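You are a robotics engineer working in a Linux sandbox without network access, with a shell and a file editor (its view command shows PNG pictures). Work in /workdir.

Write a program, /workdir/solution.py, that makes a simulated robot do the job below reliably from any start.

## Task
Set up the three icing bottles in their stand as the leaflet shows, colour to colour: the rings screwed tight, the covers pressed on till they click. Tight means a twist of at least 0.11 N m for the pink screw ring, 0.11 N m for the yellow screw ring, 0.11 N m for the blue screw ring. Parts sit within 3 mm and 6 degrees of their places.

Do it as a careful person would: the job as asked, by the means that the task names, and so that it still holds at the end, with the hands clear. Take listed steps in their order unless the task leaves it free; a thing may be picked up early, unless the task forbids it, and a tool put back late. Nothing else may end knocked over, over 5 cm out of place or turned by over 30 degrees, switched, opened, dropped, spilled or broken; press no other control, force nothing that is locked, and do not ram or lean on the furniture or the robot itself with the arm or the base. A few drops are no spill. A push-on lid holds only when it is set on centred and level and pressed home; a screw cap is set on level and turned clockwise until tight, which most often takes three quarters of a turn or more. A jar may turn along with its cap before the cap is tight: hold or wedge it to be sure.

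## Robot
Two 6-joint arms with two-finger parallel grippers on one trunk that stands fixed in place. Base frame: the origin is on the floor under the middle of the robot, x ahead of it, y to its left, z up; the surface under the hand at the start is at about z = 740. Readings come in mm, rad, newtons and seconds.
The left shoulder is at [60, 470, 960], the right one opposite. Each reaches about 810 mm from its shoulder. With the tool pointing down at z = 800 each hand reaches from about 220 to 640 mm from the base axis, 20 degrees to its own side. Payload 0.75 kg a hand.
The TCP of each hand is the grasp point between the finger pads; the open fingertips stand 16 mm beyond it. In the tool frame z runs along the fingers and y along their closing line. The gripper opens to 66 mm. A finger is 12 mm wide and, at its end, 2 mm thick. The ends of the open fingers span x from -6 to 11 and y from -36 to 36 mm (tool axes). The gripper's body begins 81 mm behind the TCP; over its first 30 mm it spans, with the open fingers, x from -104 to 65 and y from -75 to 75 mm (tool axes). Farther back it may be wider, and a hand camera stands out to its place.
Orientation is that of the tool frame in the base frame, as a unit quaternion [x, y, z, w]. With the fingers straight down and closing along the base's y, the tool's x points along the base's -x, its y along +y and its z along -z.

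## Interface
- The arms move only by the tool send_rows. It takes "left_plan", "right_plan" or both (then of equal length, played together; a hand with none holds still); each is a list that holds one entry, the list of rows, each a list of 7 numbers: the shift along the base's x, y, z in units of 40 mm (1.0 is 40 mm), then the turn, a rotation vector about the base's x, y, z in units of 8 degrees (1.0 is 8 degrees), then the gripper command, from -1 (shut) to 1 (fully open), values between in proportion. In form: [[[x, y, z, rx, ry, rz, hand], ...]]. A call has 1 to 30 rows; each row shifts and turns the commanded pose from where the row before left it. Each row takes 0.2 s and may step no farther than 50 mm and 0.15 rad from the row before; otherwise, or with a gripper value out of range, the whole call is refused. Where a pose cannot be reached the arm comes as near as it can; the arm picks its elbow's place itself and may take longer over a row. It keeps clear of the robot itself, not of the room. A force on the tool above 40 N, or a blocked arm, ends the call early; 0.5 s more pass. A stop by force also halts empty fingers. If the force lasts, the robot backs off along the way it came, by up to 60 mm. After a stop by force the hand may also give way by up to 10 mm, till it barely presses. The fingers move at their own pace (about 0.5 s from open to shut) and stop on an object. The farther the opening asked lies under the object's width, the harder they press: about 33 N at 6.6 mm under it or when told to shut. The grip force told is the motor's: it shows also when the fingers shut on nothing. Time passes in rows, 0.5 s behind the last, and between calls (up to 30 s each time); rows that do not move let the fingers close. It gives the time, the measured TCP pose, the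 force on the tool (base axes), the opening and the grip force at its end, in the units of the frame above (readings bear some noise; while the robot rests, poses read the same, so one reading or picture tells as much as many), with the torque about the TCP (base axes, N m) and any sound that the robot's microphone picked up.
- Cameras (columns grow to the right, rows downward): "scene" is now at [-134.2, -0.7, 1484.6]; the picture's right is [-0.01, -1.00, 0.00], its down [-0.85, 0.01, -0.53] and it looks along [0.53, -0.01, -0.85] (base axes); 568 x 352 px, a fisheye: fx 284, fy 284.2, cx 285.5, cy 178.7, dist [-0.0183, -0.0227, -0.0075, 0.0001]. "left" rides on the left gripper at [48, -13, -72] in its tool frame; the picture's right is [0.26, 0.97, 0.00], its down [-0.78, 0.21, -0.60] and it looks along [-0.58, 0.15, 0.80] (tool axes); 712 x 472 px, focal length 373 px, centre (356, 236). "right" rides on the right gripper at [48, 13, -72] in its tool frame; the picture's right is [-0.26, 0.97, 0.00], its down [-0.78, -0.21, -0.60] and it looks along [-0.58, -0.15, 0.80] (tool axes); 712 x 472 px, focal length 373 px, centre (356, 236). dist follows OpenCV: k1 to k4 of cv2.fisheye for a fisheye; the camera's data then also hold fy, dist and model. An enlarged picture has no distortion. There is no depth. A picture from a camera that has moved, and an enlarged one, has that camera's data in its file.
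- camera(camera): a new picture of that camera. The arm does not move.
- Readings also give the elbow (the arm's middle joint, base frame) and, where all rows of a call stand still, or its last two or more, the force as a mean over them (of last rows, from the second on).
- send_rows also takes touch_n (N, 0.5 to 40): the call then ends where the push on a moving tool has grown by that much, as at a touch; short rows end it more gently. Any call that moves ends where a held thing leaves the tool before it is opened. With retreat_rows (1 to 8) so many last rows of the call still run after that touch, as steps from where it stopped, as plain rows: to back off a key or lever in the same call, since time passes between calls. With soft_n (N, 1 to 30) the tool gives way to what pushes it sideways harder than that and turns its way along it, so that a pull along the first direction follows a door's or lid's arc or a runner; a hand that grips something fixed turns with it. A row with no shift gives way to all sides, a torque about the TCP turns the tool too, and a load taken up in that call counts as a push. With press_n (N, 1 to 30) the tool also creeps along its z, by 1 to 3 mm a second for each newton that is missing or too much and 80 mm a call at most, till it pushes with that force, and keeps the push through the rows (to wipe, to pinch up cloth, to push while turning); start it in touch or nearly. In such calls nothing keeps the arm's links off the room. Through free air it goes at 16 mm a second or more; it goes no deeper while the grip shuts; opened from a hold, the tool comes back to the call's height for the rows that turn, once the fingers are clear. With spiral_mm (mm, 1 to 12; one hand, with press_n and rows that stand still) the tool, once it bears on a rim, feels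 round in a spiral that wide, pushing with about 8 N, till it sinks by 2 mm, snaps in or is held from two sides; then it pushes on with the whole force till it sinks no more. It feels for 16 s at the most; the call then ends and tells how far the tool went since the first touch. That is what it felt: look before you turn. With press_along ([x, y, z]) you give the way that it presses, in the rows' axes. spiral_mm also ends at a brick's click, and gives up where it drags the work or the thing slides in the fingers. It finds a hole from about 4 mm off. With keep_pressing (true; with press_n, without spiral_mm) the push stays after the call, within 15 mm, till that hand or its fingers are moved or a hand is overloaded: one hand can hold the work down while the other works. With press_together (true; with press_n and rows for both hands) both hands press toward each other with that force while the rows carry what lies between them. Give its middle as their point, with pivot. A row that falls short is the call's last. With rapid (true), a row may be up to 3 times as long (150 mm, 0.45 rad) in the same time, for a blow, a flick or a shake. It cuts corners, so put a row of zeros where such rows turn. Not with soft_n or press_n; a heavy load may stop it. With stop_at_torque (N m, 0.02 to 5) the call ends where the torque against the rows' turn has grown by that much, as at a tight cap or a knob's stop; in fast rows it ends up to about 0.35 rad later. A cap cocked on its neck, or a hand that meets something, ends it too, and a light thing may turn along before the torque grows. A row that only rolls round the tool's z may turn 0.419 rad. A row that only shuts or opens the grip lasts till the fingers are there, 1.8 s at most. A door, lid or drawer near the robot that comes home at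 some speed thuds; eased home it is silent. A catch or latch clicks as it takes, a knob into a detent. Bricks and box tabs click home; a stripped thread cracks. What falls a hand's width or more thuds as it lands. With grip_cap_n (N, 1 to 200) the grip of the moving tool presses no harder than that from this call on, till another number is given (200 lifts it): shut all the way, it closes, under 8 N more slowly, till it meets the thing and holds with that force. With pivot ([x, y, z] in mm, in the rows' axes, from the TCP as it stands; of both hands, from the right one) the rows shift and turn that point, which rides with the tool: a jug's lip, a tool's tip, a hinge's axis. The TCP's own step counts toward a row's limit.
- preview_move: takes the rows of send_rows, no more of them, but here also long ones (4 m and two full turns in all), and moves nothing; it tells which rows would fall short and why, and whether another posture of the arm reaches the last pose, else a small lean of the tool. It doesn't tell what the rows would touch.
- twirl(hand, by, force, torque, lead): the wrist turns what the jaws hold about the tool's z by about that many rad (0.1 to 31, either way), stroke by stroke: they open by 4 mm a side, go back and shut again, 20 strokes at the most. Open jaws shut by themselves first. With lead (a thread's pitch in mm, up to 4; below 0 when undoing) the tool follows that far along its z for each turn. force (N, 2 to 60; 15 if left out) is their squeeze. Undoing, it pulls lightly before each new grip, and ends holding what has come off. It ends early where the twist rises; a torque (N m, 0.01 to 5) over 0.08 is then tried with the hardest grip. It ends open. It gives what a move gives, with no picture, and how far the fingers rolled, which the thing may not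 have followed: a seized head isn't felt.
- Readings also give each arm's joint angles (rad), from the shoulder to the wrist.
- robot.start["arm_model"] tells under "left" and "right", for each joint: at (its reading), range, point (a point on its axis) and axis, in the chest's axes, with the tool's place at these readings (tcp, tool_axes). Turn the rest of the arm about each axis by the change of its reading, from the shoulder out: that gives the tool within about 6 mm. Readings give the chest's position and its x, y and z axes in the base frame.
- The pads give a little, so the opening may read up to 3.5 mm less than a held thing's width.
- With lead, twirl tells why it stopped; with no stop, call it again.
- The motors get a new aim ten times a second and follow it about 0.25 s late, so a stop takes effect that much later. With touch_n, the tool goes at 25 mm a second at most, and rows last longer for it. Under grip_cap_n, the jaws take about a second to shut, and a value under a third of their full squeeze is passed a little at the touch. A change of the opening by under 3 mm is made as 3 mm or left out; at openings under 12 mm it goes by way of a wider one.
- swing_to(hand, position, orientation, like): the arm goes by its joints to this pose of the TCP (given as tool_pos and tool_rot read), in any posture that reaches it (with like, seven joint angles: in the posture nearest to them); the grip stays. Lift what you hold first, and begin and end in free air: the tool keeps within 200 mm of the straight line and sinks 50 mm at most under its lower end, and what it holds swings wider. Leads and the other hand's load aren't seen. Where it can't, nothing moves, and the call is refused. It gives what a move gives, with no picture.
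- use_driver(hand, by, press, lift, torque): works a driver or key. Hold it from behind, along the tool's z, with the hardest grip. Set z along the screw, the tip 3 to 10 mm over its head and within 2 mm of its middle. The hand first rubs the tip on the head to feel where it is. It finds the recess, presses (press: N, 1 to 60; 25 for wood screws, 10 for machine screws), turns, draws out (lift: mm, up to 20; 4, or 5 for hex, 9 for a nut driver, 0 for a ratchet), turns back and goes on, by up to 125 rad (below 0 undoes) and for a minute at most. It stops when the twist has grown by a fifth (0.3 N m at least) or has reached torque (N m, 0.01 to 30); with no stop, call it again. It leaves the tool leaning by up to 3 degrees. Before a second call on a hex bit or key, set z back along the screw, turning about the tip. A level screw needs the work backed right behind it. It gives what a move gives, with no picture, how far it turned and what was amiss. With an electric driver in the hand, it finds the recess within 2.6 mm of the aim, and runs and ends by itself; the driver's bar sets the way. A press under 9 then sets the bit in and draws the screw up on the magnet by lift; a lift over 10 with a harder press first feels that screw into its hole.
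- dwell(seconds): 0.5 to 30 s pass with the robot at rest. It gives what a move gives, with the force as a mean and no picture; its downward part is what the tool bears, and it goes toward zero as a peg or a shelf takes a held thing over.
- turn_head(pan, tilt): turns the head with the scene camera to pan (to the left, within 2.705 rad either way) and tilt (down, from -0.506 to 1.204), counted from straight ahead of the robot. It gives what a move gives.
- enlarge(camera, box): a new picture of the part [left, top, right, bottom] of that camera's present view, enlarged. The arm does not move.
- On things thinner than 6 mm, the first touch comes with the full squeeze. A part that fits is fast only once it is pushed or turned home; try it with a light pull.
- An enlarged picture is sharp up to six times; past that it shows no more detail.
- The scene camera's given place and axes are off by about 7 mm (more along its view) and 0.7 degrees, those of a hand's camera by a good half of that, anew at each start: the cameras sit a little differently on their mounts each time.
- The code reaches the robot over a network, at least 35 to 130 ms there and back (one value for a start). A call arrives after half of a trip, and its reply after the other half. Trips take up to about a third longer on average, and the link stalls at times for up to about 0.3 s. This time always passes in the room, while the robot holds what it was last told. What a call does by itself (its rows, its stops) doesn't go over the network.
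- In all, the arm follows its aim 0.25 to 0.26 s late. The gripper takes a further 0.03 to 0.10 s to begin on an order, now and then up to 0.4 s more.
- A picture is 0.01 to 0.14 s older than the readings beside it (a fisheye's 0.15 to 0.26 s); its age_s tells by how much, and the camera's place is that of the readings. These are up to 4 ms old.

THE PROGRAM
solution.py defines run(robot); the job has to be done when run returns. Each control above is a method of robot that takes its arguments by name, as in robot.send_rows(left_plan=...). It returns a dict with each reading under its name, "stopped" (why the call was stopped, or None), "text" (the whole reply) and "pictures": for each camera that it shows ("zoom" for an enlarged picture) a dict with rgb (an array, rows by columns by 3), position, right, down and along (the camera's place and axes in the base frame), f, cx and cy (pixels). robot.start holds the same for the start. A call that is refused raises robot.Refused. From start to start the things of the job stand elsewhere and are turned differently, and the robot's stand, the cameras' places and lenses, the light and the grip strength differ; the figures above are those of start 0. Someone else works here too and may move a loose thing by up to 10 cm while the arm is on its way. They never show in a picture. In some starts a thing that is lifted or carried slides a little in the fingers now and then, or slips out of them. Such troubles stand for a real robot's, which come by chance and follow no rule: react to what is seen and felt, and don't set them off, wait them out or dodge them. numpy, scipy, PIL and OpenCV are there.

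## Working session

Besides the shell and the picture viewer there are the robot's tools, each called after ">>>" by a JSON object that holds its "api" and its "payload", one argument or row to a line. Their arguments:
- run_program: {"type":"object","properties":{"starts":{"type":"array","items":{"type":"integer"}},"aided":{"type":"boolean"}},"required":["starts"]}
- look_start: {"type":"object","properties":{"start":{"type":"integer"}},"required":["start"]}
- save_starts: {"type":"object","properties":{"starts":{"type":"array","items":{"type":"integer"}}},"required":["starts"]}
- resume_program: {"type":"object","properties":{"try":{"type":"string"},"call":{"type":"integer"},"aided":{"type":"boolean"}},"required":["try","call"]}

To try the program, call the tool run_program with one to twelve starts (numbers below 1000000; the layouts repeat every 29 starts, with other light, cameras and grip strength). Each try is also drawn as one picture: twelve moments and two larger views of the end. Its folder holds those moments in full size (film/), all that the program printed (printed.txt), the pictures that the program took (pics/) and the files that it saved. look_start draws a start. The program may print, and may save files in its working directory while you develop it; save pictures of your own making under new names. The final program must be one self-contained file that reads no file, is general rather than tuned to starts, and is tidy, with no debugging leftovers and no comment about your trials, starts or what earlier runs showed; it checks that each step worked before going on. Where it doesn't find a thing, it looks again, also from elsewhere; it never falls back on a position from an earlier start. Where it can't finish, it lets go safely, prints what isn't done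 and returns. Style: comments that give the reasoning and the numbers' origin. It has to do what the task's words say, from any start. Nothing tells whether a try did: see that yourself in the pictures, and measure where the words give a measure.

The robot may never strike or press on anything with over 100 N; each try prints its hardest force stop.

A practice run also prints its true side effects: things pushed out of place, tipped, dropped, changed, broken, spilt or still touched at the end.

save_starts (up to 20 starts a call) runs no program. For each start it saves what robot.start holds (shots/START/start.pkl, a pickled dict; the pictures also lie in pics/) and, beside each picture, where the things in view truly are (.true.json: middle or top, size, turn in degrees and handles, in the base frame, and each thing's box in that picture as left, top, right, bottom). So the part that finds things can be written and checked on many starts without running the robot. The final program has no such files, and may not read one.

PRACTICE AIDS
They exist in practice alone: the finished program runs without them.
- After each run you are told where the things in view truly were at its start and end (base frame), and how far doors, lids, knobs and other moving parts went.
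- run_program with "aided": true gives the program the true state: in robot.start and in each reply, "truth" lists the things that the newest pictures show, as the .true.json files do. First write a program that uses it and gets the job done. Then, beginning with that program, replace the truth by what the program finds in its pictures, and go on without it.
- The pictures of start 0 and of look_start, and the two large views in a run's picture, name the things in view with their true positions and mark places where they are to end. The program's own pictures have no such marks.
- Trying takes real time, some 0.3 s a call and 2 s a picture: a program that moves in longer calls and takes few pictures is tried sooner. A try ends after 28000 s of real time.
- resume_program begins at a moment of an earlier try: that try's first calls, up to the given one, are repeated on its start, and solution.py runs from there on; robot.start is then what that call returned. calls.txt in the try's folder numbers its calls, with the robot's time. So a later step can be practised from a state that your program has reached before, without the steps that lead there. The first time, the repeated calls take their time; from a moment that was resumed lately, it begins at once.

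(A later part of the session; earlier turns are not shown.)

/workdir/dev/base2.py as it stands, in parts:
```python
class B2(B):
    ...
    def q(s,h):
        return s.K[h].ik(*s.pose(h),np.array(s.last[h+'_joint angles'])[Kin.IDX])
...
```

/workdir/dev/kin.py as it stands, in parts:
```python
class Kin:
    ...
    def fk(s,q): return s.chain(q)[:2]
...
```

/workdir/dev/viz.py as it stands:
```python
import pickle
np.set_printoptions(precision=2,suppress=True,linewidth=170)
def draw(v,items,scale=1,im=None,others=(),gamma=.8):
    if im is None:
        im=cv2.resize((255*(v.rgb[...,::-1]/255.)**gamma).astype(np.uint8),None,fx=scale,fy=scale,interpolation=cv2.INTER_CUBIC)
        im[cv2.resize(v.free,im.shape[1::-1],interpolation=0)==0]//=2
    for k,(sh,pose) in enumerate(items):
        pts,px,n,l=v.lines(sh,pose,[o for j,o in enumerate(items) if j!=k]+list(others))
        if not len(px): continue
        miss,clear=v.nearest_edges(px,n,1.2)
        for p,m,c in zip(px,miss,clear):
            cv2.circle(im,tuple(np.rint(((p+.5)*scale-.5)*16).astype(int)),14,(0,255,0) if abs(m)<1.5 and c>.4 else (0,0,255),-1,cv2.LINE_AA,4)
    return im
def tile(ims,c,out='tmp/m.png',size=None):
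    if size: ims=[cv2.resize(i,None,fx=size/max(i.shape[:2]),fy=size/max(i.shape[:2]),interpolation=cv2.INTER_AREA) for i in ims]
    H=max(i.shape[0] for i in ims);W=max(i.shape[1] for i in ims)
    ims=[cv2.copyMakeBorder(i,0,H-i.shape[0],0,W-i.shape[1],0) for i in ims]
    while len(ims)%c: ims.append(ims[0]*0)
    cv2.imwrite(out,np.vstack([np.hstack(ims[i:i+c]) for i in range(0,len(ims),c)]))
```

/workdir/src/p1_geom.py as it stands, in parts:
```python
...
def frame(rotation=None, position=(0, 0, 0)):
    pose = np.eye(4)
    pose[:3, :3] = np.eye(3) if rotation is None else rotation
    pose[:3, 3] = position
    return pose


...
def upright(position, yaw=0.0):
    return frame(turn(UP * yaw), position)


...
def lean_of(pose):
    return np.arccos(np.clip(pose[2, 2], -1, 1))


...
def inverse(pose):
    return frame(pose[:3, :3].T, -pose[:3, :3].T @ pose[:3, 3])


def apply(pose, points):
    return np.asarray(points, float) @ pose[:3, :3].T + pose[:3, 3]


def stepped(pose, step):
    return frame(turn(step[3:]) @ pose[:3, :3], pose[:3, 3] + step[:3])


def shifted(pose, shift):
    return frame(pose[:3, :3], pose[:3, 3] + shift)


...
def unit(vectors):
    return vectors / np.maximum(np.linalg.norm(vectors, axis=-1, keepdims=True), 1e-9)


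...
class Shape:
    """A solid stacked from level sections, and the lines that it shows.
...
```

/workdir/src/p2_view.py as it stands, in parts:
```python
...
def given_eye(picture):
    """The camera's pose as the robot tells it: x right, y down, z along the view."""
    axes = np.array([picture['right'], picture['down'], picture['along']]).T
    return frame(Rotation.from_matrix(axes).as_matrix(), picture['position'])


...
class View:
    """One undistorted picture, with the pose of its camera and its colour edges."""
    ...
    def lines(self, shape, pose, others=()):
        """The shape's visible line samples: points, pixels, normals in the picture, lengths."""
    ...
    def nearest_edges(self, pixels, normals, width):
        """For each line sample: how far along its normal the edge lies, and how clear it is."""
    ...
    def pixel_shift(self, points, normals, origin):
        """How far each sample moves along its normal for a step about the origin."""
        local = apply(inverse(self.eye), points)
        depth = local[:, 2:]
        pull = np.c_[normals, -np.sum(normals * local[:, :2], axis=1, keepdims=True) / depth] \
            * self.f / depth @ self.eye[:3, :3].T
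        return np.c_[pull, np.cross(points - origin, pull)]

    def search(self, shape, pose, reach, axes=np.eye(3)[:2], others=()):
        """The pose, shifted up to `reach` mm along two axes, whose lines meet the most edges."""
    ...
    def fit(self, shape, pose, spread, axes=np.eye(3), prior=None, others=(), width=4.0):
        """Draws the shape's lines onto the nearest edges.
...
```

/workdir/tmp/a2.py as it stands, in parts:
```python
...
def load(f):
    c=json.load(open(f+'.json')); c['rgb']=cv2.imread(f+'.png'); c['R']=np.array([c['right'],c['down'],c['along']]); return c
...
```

View /workdir/tmp/m.png

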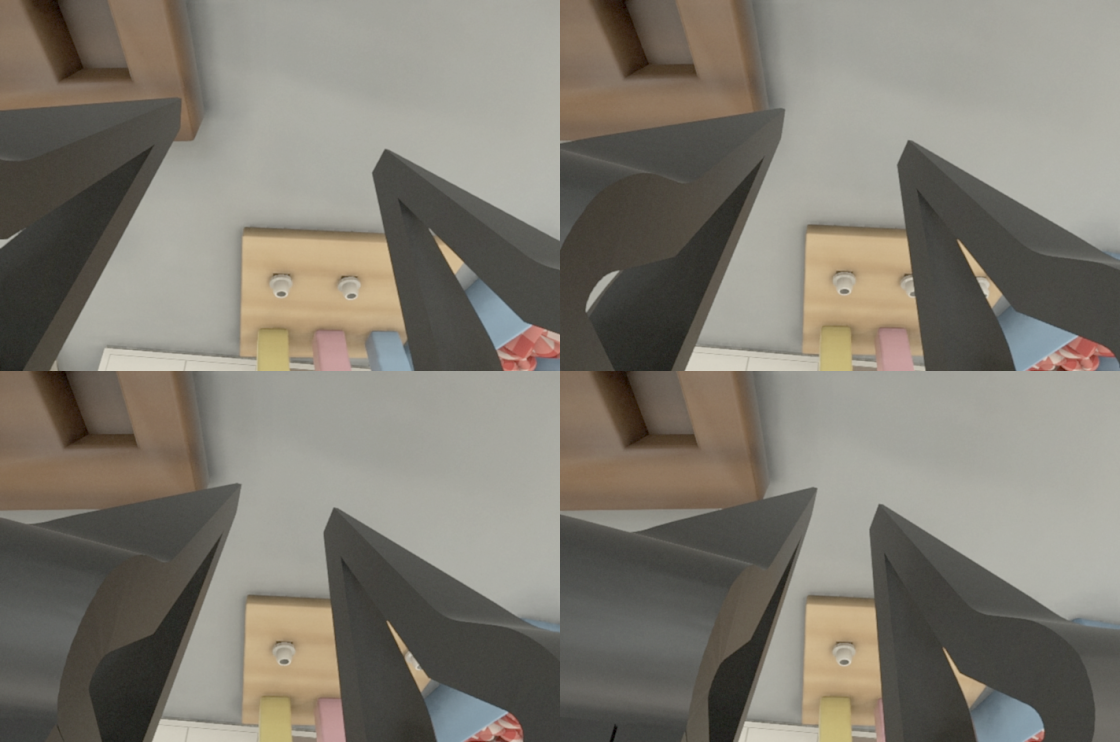

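```bash
cd /workdir && cat > tmp/b3.py <<'E'
for f in('src/p1_geom.py','src/p2_view.py','dev/shapes.py','dev/viz.py'): exec(open(f).read())
rec=pickle.load(open('runs/008_start5/rec.pkl','rb'))
V=[]
for r in rec:
    c=dict(r['cam']); c['rgb']=cv2.imdecode(np.frombuffer(r['png'],np.uint8),1)[...,::-1]
    tool=frame(r['pose'][1],r['pose'][0]); m=inverse(tool)@given_eye(c)
    V.append((r['h'],r['op'],m,View(c,m)))
# x: xa,ya,xb, C(x,y), D x, E x, mountL(6), mountR(6)
def segs(x,h,op,side):
    xa,ya,xb,xc,yc,xd,xe,za=x[:8]
    T=lambda p:np.array([p[0],side*(op/2+p[1]),p[2]])
    out=[(T((xa,ya,za)),T((xc,yc,-14))),(T((xa,0,16)),T((xb,0,16))),(T((xb,0,16)),T((xe,0,-30))),(T((xa,0,16)),T((xd,0,-14)))]
    camside=(side>0)==(h=='right')
    if camside and op<25: return [out[0],out[3]] if op<15 else [out[0]]
    return out[:3]+([out[3]] if not camside else [])
def pts(x,h,op,m):
    e=m@stepped(np.eye(4),x[8:14] if h=='left' else x[14:20]) if 0 else stepped(m,x[8:14] if h=='left' else x[14:20])
    P=[];N=[]
    for side in(1,-1):
        for k,(a,b) in enumerate(segs(x,h,op,side)[:3]):
            n=6 if np.linalg.norm(a-b)<15 else 20
            t=np.linspace(.12,.88,n)[:,None]; p=a+(b-a)*t
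            L=apply(inverse(e),p); px=np.array([355.5,235.5])+372.8*L[:,:2]/L[:,2:]
            d=unit(px[-1]-px[0]); P.append(px); N.append(np.tile([d[1],-d[0]],(n,1)))
    return np.vstack(P),np.vstack(N)
# first from corner picks
picks=[(1,1,(473,131),(475,167),(711,153),(646,471)),(1,-1,(224,192),(239,222),(0,312),(187,471)),(5,1,(420,143),(424,174),(676,191),(541,471)),(5,-1,(269,181),(282,212),(38,317),(250,471)),
       (0,-1,(230,125),(229,163),(0,140),(62,471)),(0,1,(489,191),(474,222),(711,306),(528,471)),(4,-1,(284,139),(280,172),(94,164),(174,471)),(4,1,(443,179),(429,212),(711,325),(462,471))]
x0=np.r_[4,1,-4,15,15,15,-10,16,np.zeros(12)]
def pri(x): return np.r_[(x[8:11]-[-1.47,.31,2.43])/1.5,x[11:14]/.005,(x[14:17]-[-.69,2.52,.7])/1,x[17:20]/.005,(x[7]-16)/.5]
def r0(x):
    o=[]
    for i,side,A,B,C,E in picks:
        h,op,m,v=V[i]; e=inverse(stepped(m,x[8:14] if h=='left' else x[14:20]))
        pr=lambda p:(lambda L:np.array([355.5,235.5])+372.8*L[:2]/L[2])(apply(e,p))
        s=segs(x,h,op,side)
        o+=list(pr(s[0][0])-A)+list(pr(s[2][0])-B)
        for (a,b),q in((s[0],C),(s[2],E)):
            d=unit(pr(b)-pr(a)); o.append((d[0]*(q[1]-pr(a)[1])-d[1]*(q[0]-pr(a)[0]))/5)
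    return np.r_[o,pri(x)]
s=least_squares(r0,x0,x_scale='jac',loss='soft_l1'); x=s.x; print(x,s.cost)
for w in(4,3,2,1.5,1.2,1.2):
    E=[]
    for h,op,m,v in V:
        px,n=pts(x,h,op,m); miss,cl=v.nearest_edges(px,n,w); E.append((px+n*miss[:,None],cl))
    def r1(x):
        o=[]
        for (h,op,m,v),(e,cl) in zip(V,E):
            px,n=pts(x,h,op,m); o.append(((px-e)*n).sum(1)*cl)
        return np.r_[np.concatenate(o),pri(x),(x[5]-17)/10]
    s=least_squares(r1,x,x_scale='jac',loss='cauchy',f_scale=w/2); x=s.x
    print(w,x[:8],x[8:11],np.degrees(x[11:14]),x[14:17],np.degrees(x[17:20]),np.median(np.abs(s.fun)).round(3))
ims=[]
for h,op,m,v in V:
    im=(255*(v.rgb[...,::-1]/255.)**.6).astype(np.uint8).copy(); px,n=pts(x,h,op,m); miss,cl=v.nearest_edges(px,n,1.2)
    for p,mm in zip(px,miss): cv2.circle(im,tuple(np.rint(p).astype(int)),1,(0,255,0) if abs(mm)<.8 else (0,0,255),-1)
    ims.append(im[100:400])
tile([ims[i] for i in(0,1,4,5,10,11)],2)
E
python3 tmp/b3.py
```

```text
[  8.21   0.19  -1.39  15.84  10.49 -55.28  -8.62  16.51  -1.98   1.59   3.85   0.02   0.    -0.    -0.47   1.18   0.94  -0.01  -0.    -0.  ] 27.38488983264363
4 [   8.27    1.31   -1.5    15.07   12.71 -126.32   -7.66   16.03] [-1.9  1.7  3.4] [0.81 0.02 0.2 ] [-0.47  0.2   0.07] [-1.03  0.   -0.55] 0.557
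3 [    8.2      1.28    -1.7     14.83    13.13 -1390.51    -7.66    16.  ] [-1.9   1.65  3.44] [ 0.78 -0.05  0.23] [-0.5   0.46  0.2 ] [-0.89 -0.07 -0.49] 0.507
2 [  8.16   1.41  -1.79  14.75  13.28 418.53  -7.5   16.  ] [-2.04  1.33  3.41] [0.62 0.05 0.17] [-0.46  0.03  0.05] [-1.1  -0.04 -0.67] 0.374
1.5 [ 8.16  1.41 -1.79 14.75 13.28 20.38 -7.5  16.  ] [-2.04  1.33  3.41] [0.62 0.05 0.17] [-0.46  0.03  0.05] [-1.1  -0.04 -0.67] 0.339
1.2 [ 8.1   1.47 -1.95 14.61 13.4  20.29 -7.43 15.9 ] [-2.14  1.33  3.4 ] [0.61 0.06 0.21] [-0.51  0.13  0.09] [-1.04 -0.07 -0.66] 0.299
1.2 [ 8.1   1.5  -1.95 14.62 13.43 20.32 -7.39 15.9 ] [-2.14  1.31  3.39] [0.6  0.07 0.21] [-0.51  0.17  0.11] [-1.02 -0.07 -0.64] 0.303
```

View /workdir/tmp/m.png

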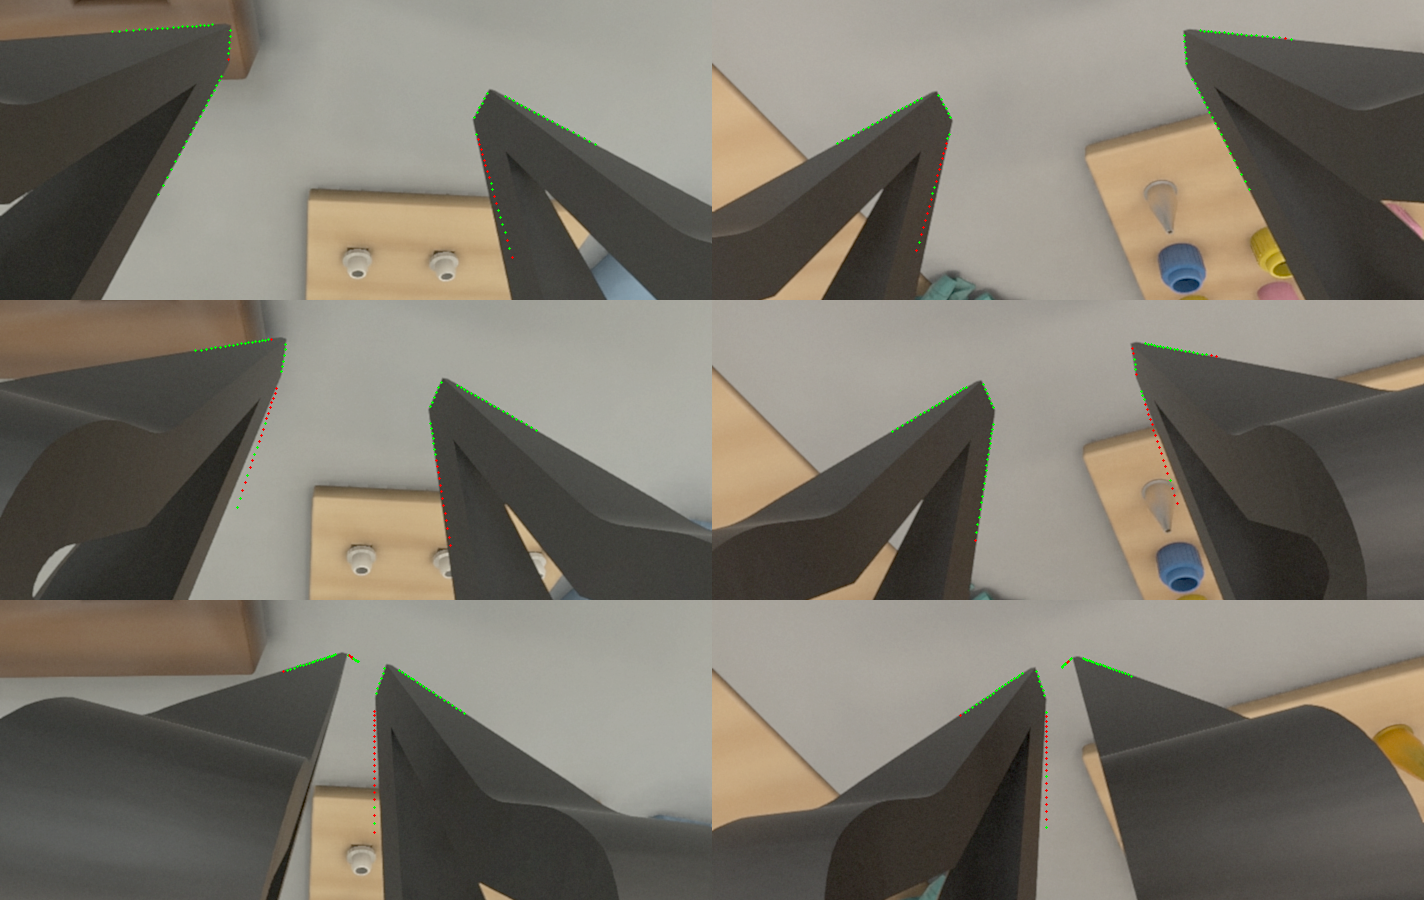

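```bash
cd /workdir && python3 - <<'E'
s=open('tmp/b3.py').read()
s=s.replace("(T((xa,0,16)),T((xb,0,16))),(T((xb,0,16)),T((xe,0,-30)))","(T((xa,x[20],16)),T((xb,x[21],x[23]))),(T((xb,x[21],x[23])),T((xe,x[22],-30)))")
s=s.replace("x0=np.r_[4,1,-4,15,15,15,-10,16,np.zeros(12)]","x0=np.r_[4,1,-4,15,15,15,-10,16,np.zeros(15),16]").replace("(x[7]-16)/.5]","(x[7]-16)/.5,(x[5]-17),(x[23]-16)/3]")
s=s.replace("print(w,x[:8],","print(w,x[:8],x[20:],")
s=s.replace("    if camside and op<25: return [out[0],out[3]] if op<15 else [out[0]]\n","    if camside and op<35 and not ALL: return [out[0]]\n").replace("# x: xa","ALL=False\n# x: xa")
open('tmp/b3.py','w').write(s)
E
python3 tmp/b3.py
```

```text
[  7.92   0.4   -1.03  15.12  11.68  17.   -15.83  16.11  -1.99   0.09   3.03   0.     0.    -0.01  -0.47   2.12   0.12  -0.    -0.     0.   104.54  -0.17   3.63  14.25] 16.24016216627838
4 [  8.06   1.9   -1.48  14.39  14.62  17.   -17.31  16.  ] [124.3   -0.1    4.31  15.88] [-2.1   0.2   3.87] [ 0.06  0.02 -0.12] [-0.42  2.14  0.21] [-0.13 -0.08 -0.17] 0.323
3 [  8.1    1.85  -1.47  14.32  14.83  17.   -17.4   16.  ] [127.87  -0.1    4.34  15.67] [-2.03  0.21  3.89] [ 0.02 -0.02 -0.07] [-0.45  2.15  0.21] [-0.09 -0.04 -0.2 ] 0.29
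2 [  8.14   1.83  -1.44  14.29  14.95  17.   -17.48  16.  ] [135.01  -0.12   4.37  15.94] [-2.1   0.23  4.07] [ 0.01  0.01 -0.06] [-0.44  2.13  0.33] [-0.12 -0.07 -0.19] 0.267
1.5 [  8.17   1.94  -1.43  14.37  14.94  17.   -17.54  16.  ] [134.98  -0.13   4.39  16.03] [-2.08  0.25  4.28] [ 0.01 -0.01 -0.04] [-0.46  2.1   0.47] [-0.13 -0.04 -0.2 ] 0.236
1.2 [  8.22   1.89  -1.52  14.34  15.06  17.   -17.49  16.  ] [136.86  -0.09   4.36  16.11] [-2.1   0.25  4.42] [-0.02 -0.01 -0.03] [-0.48  2.01  0.54] [-0.18 -0.03 -0.22] 0.238
1.2 [  8.27   1.9   -1.59  14.32  15.16  17.   -17.56  16.  ] [133.13  -0.08   4.39  15.87] [-2.1   0.26  4.54] [-0.03 -0.01 -0.03] [-0.48  1.96  0.58] [-0.22 -0.02 -0.23] 0.237
```

View /workdir/tmp/m.png

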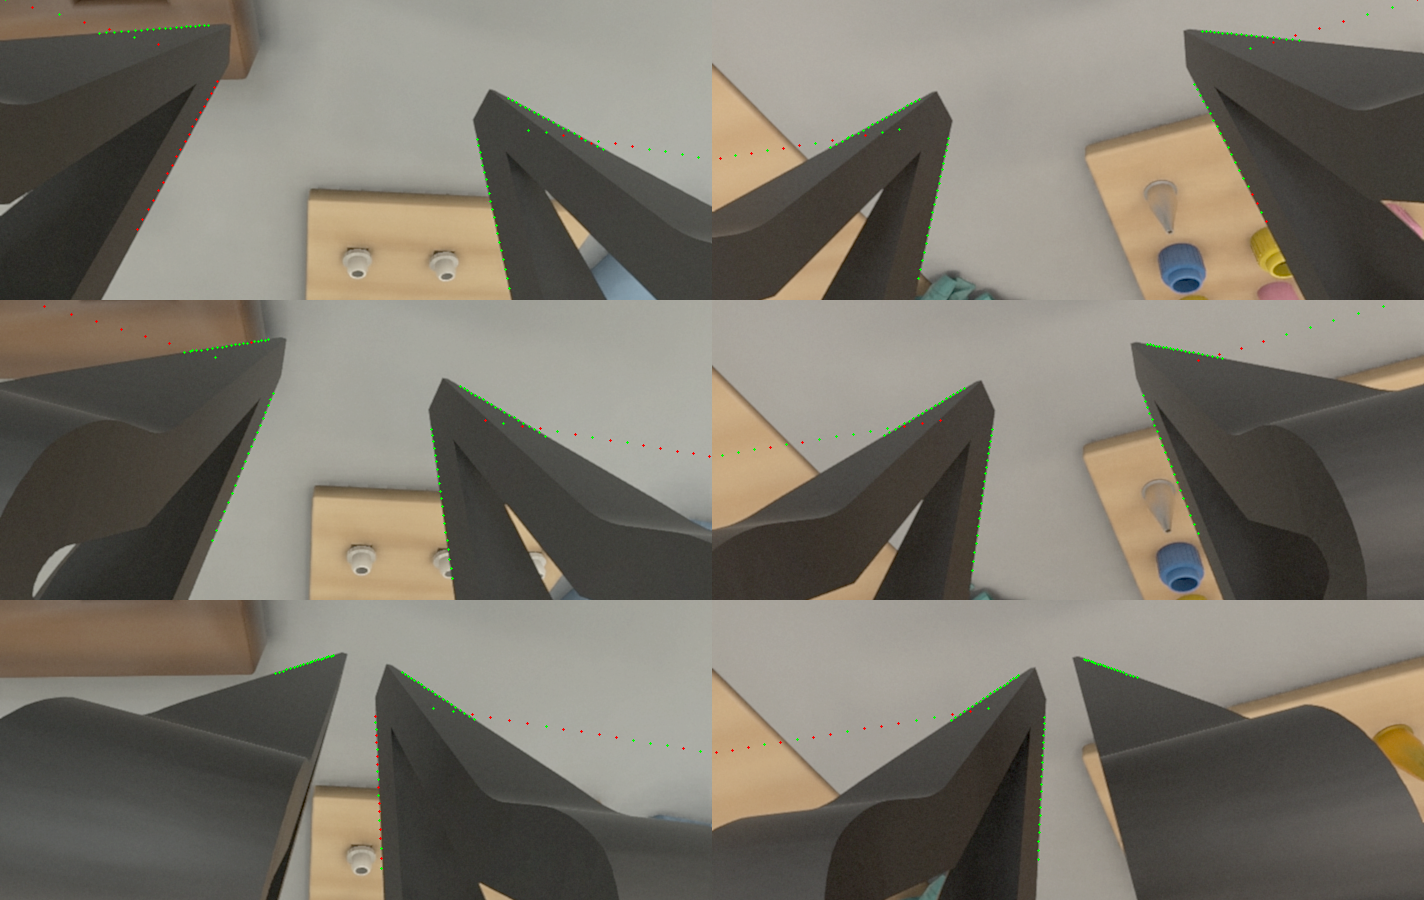

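```bash
cd /workdir && sed -i 's|(x\[5\]-17),|(x[5]-17),(x[20]-x[21])/.05,|' tmp/b3.py && python3 tmp/b3.py | tail -2
cat > tmp/b4.py <<'E'
for f in('src/p1_geom.py','src/p2_view.py','dev/shapes.py','dev/viz.py'): exec(open(f).read())
ims=[]
for n in ('ring','neck','neck2','coupler','black','pocket'):
    c,z,l=pickle.load(open(f'runs/007_start5/{n}.pkl','rb'))
    im=z['rgb'][...,::-1].astype(np.float32); im=cv2.GaussianBlur(im,(0,0),.8); im=(255*np.clip(im/np.percentile(im,99.5),0,1)**.7).astype(np.uint8)
    ims.append(im[::-1,::-1][:,120:592])
tile(ims,3)
E
python3 tmp/b4.py
```

```text
1.2 [  8.13   1.76  -1.58  14.21  14.97  17.   -17.38  16.  ] [-0.06 -0.07  4.32 15.9 ] [-2.08  0.27  3.91] [ 0.05 -0.   -0.04] [-0.48  2.06  0.24] [-0.13 -0.04 -0.23] 0.382
1.2 [  8.14   1.77  -1.58  14.25  14.93  17.   -17.37  16.  ] [-0.06 -0.07  4.32 15.94] [-2.07  0.28  3.95] [ 0.05 -0.01 -0.04] [-0.48  2.04  0.24] [-0.14 -0.04 -0.23] 0.383
```

View /workdir/tmp/m.png

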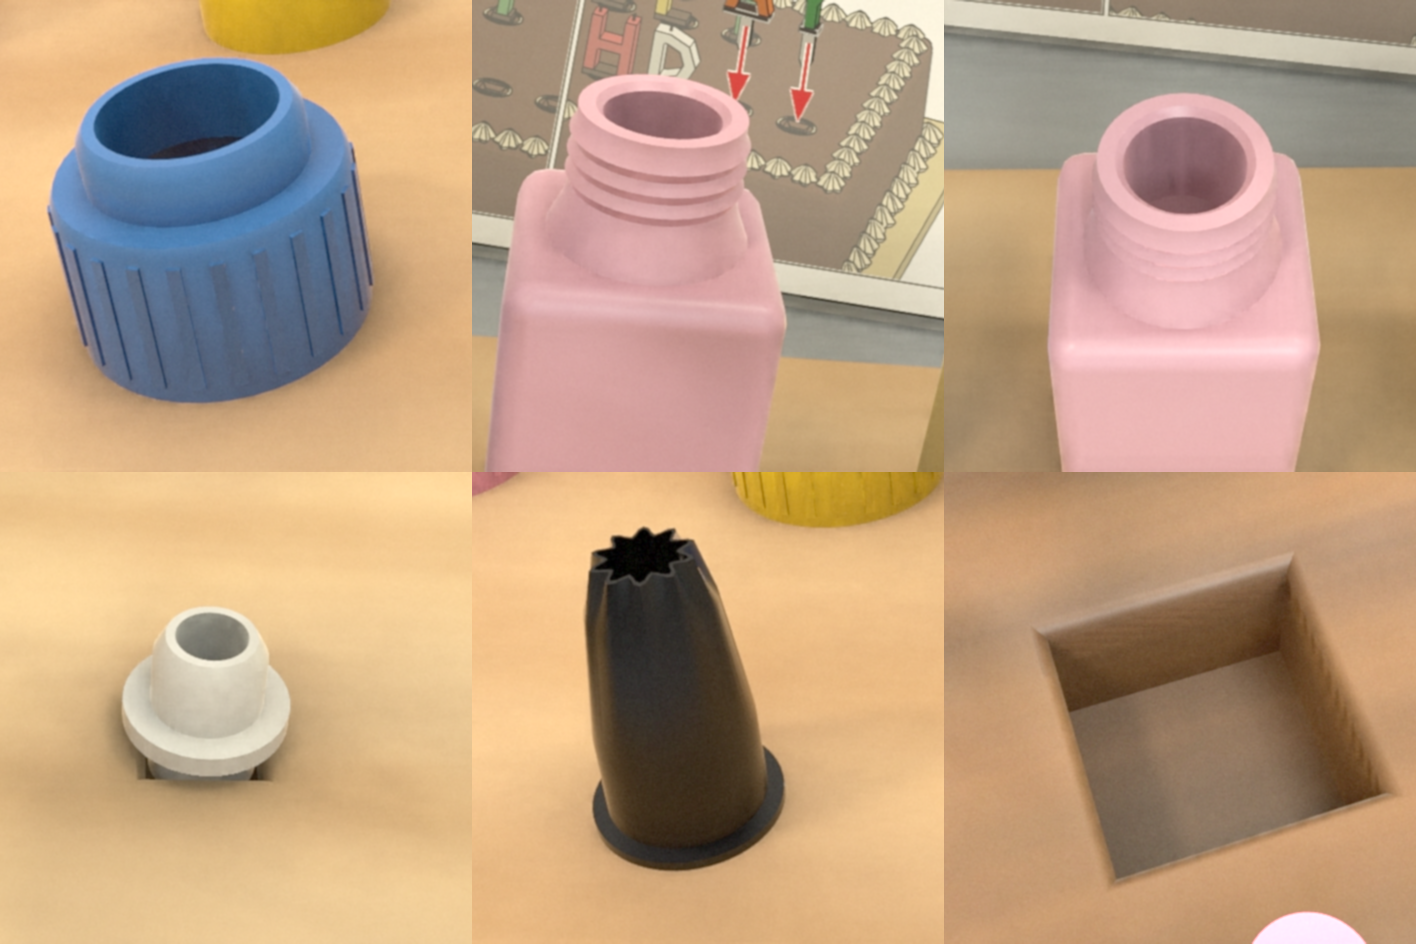

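```bash
cd /workdir && cat > dev/shapes.py <<'E'
def mk_shape(n,g):
    if n=='stand':
        w=g['pocket']; c=g['c']; a,b=g['hx']-c,g['hy']-c; xs=(-g['pitch'],0,g['pitch'])
        return Shape([(0,.1,a,b),(.3*c,.7*c,a,b),(c,c,a,b),(40-c,c,a,b),(40-.3*c,.7*c,a,b),(40,.1,a,b)],marks=[(x,-g['dot'],40+g['dz'],g['dr']) for x in xs]+[(x,g['py'],40-g['pz'],.1,w,w) for x in xs],spacing=3)
    if n=='bottle':
        c=g['c']; a=g['a']-c; t=g['top']
        return Shape([(0,.1,a,a),(.3*c,.7*c,a,a),(c,c,a,a),(t-c,c,a,a),(t-.3*c,.7*c,a,a),(t,.1,a,a),(t+.01,g['rs']),(g['zn'],g['rn']),(80.5,g['rn']),(82,g['rt'])],creases=[9],marks=[(0,0,g['zb'],g['bore'])],spacing=2)
    if n=='coupler':
        return Shape([(0,g['rs']),(g['z1'],g['rs']),(g['z1']+.01,g['rf']),(g['z2'],g['rf']),(g['z2']+.01,g['ru']),(g['z3'],g['ru']),(24,g['rt'])],creases=[3],marks=[(0,0,24,g['bore'])],spacing=1)
    if n in('silver','gold','black'):
        return Shape([(0,g['rf']),(g['z1'],g['rf']),(g['z1']+.01,g['r']),(g['z2'],g['r2']),(28,g['r3']),(34,g['rt'])],creases=[2,5] if n=='silver' else [],spacing=1)
    if n=='ring':
        return Shape([(0,g['r0']),(3,g['r']),(g['z1'],g['r']),(g['z2'],g['r2']),(g['z2']+.01,g['rc']),(g['z3'],g['rc']),(g['h'],g['rt'])],marks=[(0,0,g['h'],g['bore'])])
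    if n=='cover':
        return Shape([(0,g['r']),(g['z1'],g['r1']),(g['h'],g['rt'])],creases=[2])
def mk_shapes(P): return {n:mk_shape(n,g) for n,g in P.items()}
P0=dict(stand=dict(pocket=19.3,dot=39,dr=8,pitch=80,c=3,hx=125,hy=55,dz=.3,py=0,pz=1),bottle=dict(c=2.5,a=18,top=62,rs=15,zn=70,rn=12.3,rt=11.5,bore=8.5,zb=81),
 coupler=dict(rs=8,z1=10,rf=11.5,z2=13,ru=7.8,z3=21,rt=6.3,bore=5),silver=dict(rf=11,z1=1,r=9.2,z2=13,r2=9.2,r3=4,rt=2),gold=dict(rf=11,z1=1,r=9.2,z2=13,r2=9.2,r3=5.7,rt=4),black=dict(rf=11,z1=1,r=9.2,z2=13,r2=9.2,r3=7,rt=5.3),
 ring=dict(r0=16,r=16.4,z1=17.5,z2=19,r2=15,rc=12,z3=24,h=25.5,rt=11,bore=9.8),cover=dict(r=15,r1=15,z1=32,h=36,rt=13.3))
def refine_shape(n,g,sig,obs,widths=(5,4,3,2,2,1.5,1.5),log=True,g0=None):
    """obs: list of [view,pose,spread,others,zmin]; refines g in place"""
    keys=[k for k in sig]; g0=dict(g0 or g)
    for w in widths:
        S=mk_shape(n,g); D=[]
        for k in keys:
            for e in(1e-3,-1e-3):
                S2=mk_shape(n,{**g,k:g[k]+e})
                if len(S2.points)==len(S.points): break
            D.append((S2.points-S.points)/e if len(S2.points)==len(S.points) else S.points*0)
        D=np.array(D); from scipy.spatial import cKDTree; tree=cKDTree(S.points); rec=[]
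        for o in obs:
            v,pose,sp,others,zmin=o[:5]; ww=w*(o[5] if len(o)>5 else 1)
            pts,px,nr,l=v.lines(S,pose,others); k=pts[:,2]>zmin; pts,px,nr,l=pts[k],px[k],nr[k],l[k]
            if len(pts)<10: continue
            idx=tree.query(apply(inverse(pose),pts))[1]
            miss,cl=v.nearest_edges(px,nr,ww); rows=v.pixel_shift(pts,nr,pose[:3,3])
            Jt=np.einsum('kij,ij->ik',D[:,idx]@pose[:3,:3].T,rows[:,:3]); rec.append([o,rows,Jt,miss,cl*l,ww,np.zeros(6)])
        dt=np.zeros(len(keys))
        for it in range(4):
            H=np.diag([1/sig[k]**2 for k in keys]); b=H@np.array([g0[k]-g[k] for k in keys]); keep=[]
            for o,rows,Jt,miss,wt,ww,st in rec:
                W=wt/(1+((miss-rows@st-Jt@dt)/(.6*ww))**2)**2
                A=np.linalg.inv(rows.T@(rows*W[:,None])+np.diag(1/np.square(o[2]))); Bm=rows.T@(Jt*W[:,None]); a=rows.T@(W*miss)
                H+=Jt.T@(Jt*W[:,None])-Bm.T@A@Bm; b+=Jt.T@(W*miss)-Bm.T@A@a; keep.append((A,Bm,a))
            dt=np.linalg.solve(H,b)
            for r,(A,Bm,a) in zip(rec,keep): r[6]=A@(a-Bm@dt)
        for r in rec: r[0][1]=stepped(r[0][1],r[6])
        for k,d in zip(keys,dt): g[k]+=d
    if log: print(n,len(rec),' '.join(f'{k}={g[k]:.2f}±{s:.2f}' for k,s in zip(keys,np.sqrt(np.diag(np.linalg.inv(H))))))
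SIG=dict(stand=dict(pocket=1,dot=2,dr=1,pitch=2,c=1,hy=.02,py=2),bottle=dict(c=1,top=3,rs=1,zn=2,rn=1,rt=1,bore=1,zb=.5),coupler=dict(rs=1,z1=1,z2=1,ru=1,z3=1,rt=1,bore=1),
 silver=dict(z1=.3,r=.5,z2=2,r2=.5,r3=1,rt=1),gold=dict(z1=.3,r=.5,z2=2,r2=.5,r3=1,rt=1),black=dict(z1=.3,r=.5,z2=2,r2=.5,r3=1,rt=1),ring=dict(r0=.3,r=.05,z1=1,z2=1,r2=1,rc=1,z3=1,rt=1,bore=1,h=.2),cover=dict(r1=.3,z1=2,rt=1))
E
cat > tmp/b5.py <<'E'
for f in('src/p1_geom.py','src/p2_view.py','dev/shapes.py','dev/viz.py','dev/kin.py'): exec(open(f).read())
import time,copy,json
Rot=Rotation
P=copy.deepcopy(P0); S=mk_shapes(P)
st=pickle.load(open('runs/005_start5/start.pkl','rb')); K={h:Kin(st,h) for h in('left','right')}
OFF={'left':np.radians([.63,0,-.07,-2.34,.99,1.73]),'right':np.radians([.27,.41,.28,0,.8,4.62])}; MO={'left':[-2,.3,3.5],'right':[-.5,2.1,.3]}
def eye(c,h,L):
    tool=frame(Rot.from_quat(L[h+'_tool_rot']).as_matrix(),L[h+'_tool_pos']); m=shifted(inverse(tool)@given_eye(c),MO[h])
    p,R=K[h].fk(np.array(L[h+'_joint angles'])[Kin.IDX]+OFF[h]); return frame(R,p)@m
items=[('silver','silver',[473,-243,754],0),('black','black',[473,-173,754],0),('gold','gold',[473,-103,754],0),('silver2','silver',[473,-243,754],0),('ring','ring',[548,-243,754],0),('ring2','ring',[548,-173,754],0),('cover','cover',[623,-173,754],0),('pocket','stand',[501,119,740],-88),('coupler','coupler',[519,409,747],0),('coupler2','coupler',[519,409,747],0),('neck','bottle',[633,426,754],-81),('neck2','bottle',[633,426,754],-81)]
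O={n:[] for n in S}; Z=[]
for n,s,p,yaw in items:
    c,z,l=pickle.load(open(f'runs/007_start5/{n}.pkl','rb')); h='left' if p[1]>0 else 'right'
    for pic,sc in((z,2),(c,1)):
        v=View(pic,eye(pic,h,l))
        pose=v.search(S[s],upright(p,np.radians(yaw)),10); pose=v.search(S[s],pose,2)
        f=v.fit(S[s],pose,[10,10,3,.005,.005,.02],width=4*sc)
        o=[v,f.pose,[5,5,1,.002,.002,.01],[],754.5 if s=='coupler' else 0,sc]; O[s].append(o)
        if sc==2: Z.append((s,o)); print(n,round(f.support,2),f.pose[:3,3]-p)
for n in S:
    if n!='stand': refine_shape(n,P[n],SIG[n],O[n])
S=mk_shapes(P); pickle.dump(P,open('tmp/P.pkl','wb'))
for s,o in Z: print(s,o[1][:3,3],np.degrees(lean_of(o[1])).round(1))
tile([draw(o[0],[(S[s],o[1])])[::-1,::-1][:,120:592] for s,o in Z],4,size=360)
E
python3 tmp/b5.py
```

```text
silver 0.51 [-5.43  2.12 -5.03]
black 0.73 [-7.58  1.75 -3.82]
gold 0.8 [-9.17  1.2  -1.73]
silver2 0.62 [-5.86  1.94 -5.19]
ring 0.82 [-8.82  2.45 -3.1 ]
ring2 0.87 [-8.82  1.99 -0.77]
cover 0.39 [-6.9   2.43 -0.05]
pocket 0.99 [-0.93  3.21  0.66]
coupler 0.89 [-3.15  2.79  0.1 ]
coupler2 0.93 [-2.16  3.19  1.21]
neck 0.69 [-1.2   4.46 -0.53]
neck2 0.67 [-1.3   3.29 -1.63]
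bottle 4 c=4.24±0.11 top=64.76±0.11 rs=13.55±0.13 zn=68.60±0.27 rn=11.84±0.03 rt=11.27±0.02 bore=8.50±1.00 zb=81.00±0.50
coupler 4 rs=8.00±1.00 z1=9.99±0.06 z2=13.06±0.05 ru=7.81±0.03 z3=20.93±0.11 rt=6.23±0.04 bore=4.84±0.02
silver 4 z1=0.36±0.06 r=9.07±0.03 z2=10.55±0.15 r2=9.07±0.04 r3=3.04±0.05 rt=1.00±0.07
gold 2 z1=1.10±0.13 r=9.21±0.06 z2=11.93±0.30 r2=9.08±0.05 r3=5.79±0.05 rt=3.93±0.07
black 2 z1=1.42±0.11 r=9.41±0.05 z2=12.42±0.58 r2=9.11±0.06 r3=7.15±0.04 rt=5.45±0.07
ring 4 r0=16.19±0.05 r=16.43±0.04 z1=16.73±0.11 z2=18.90±0.16 r2=15.48±0.11 rc=11.82±0.04 z3=24.37±0.10 rt=11.16±0.06 bore=9.78±0.03 h=25.12±0.07
cover 2 r1=14.99±0.04 z1=26.15±0.30 rt=12.68±0.06
silver [ 463.3  -242.15  753.6 ] 0.3
black [ 464.1  -171.74  750.39] 0.7
gold [ 463.74 -101.84  752.38] 0.5
silver [ 464.71 -241.51  755.37] 0.3
ring [ 538.69 -240.72  751.47] 0.5
ring [ 539.43 -170.91  753.02] 0.4
cover [ 615.78 -170.69  753.65] 0.5
stand [500.07 122.21 740.66] 0.6
coupler [515.73 411.74 747.24] 0.2
coupler [516.72 412.17 748.46] 0.1
bottle [630.45 429.9  754.16] 0.2
bottle [630.06 429.42 754.5 ] 0.3
```

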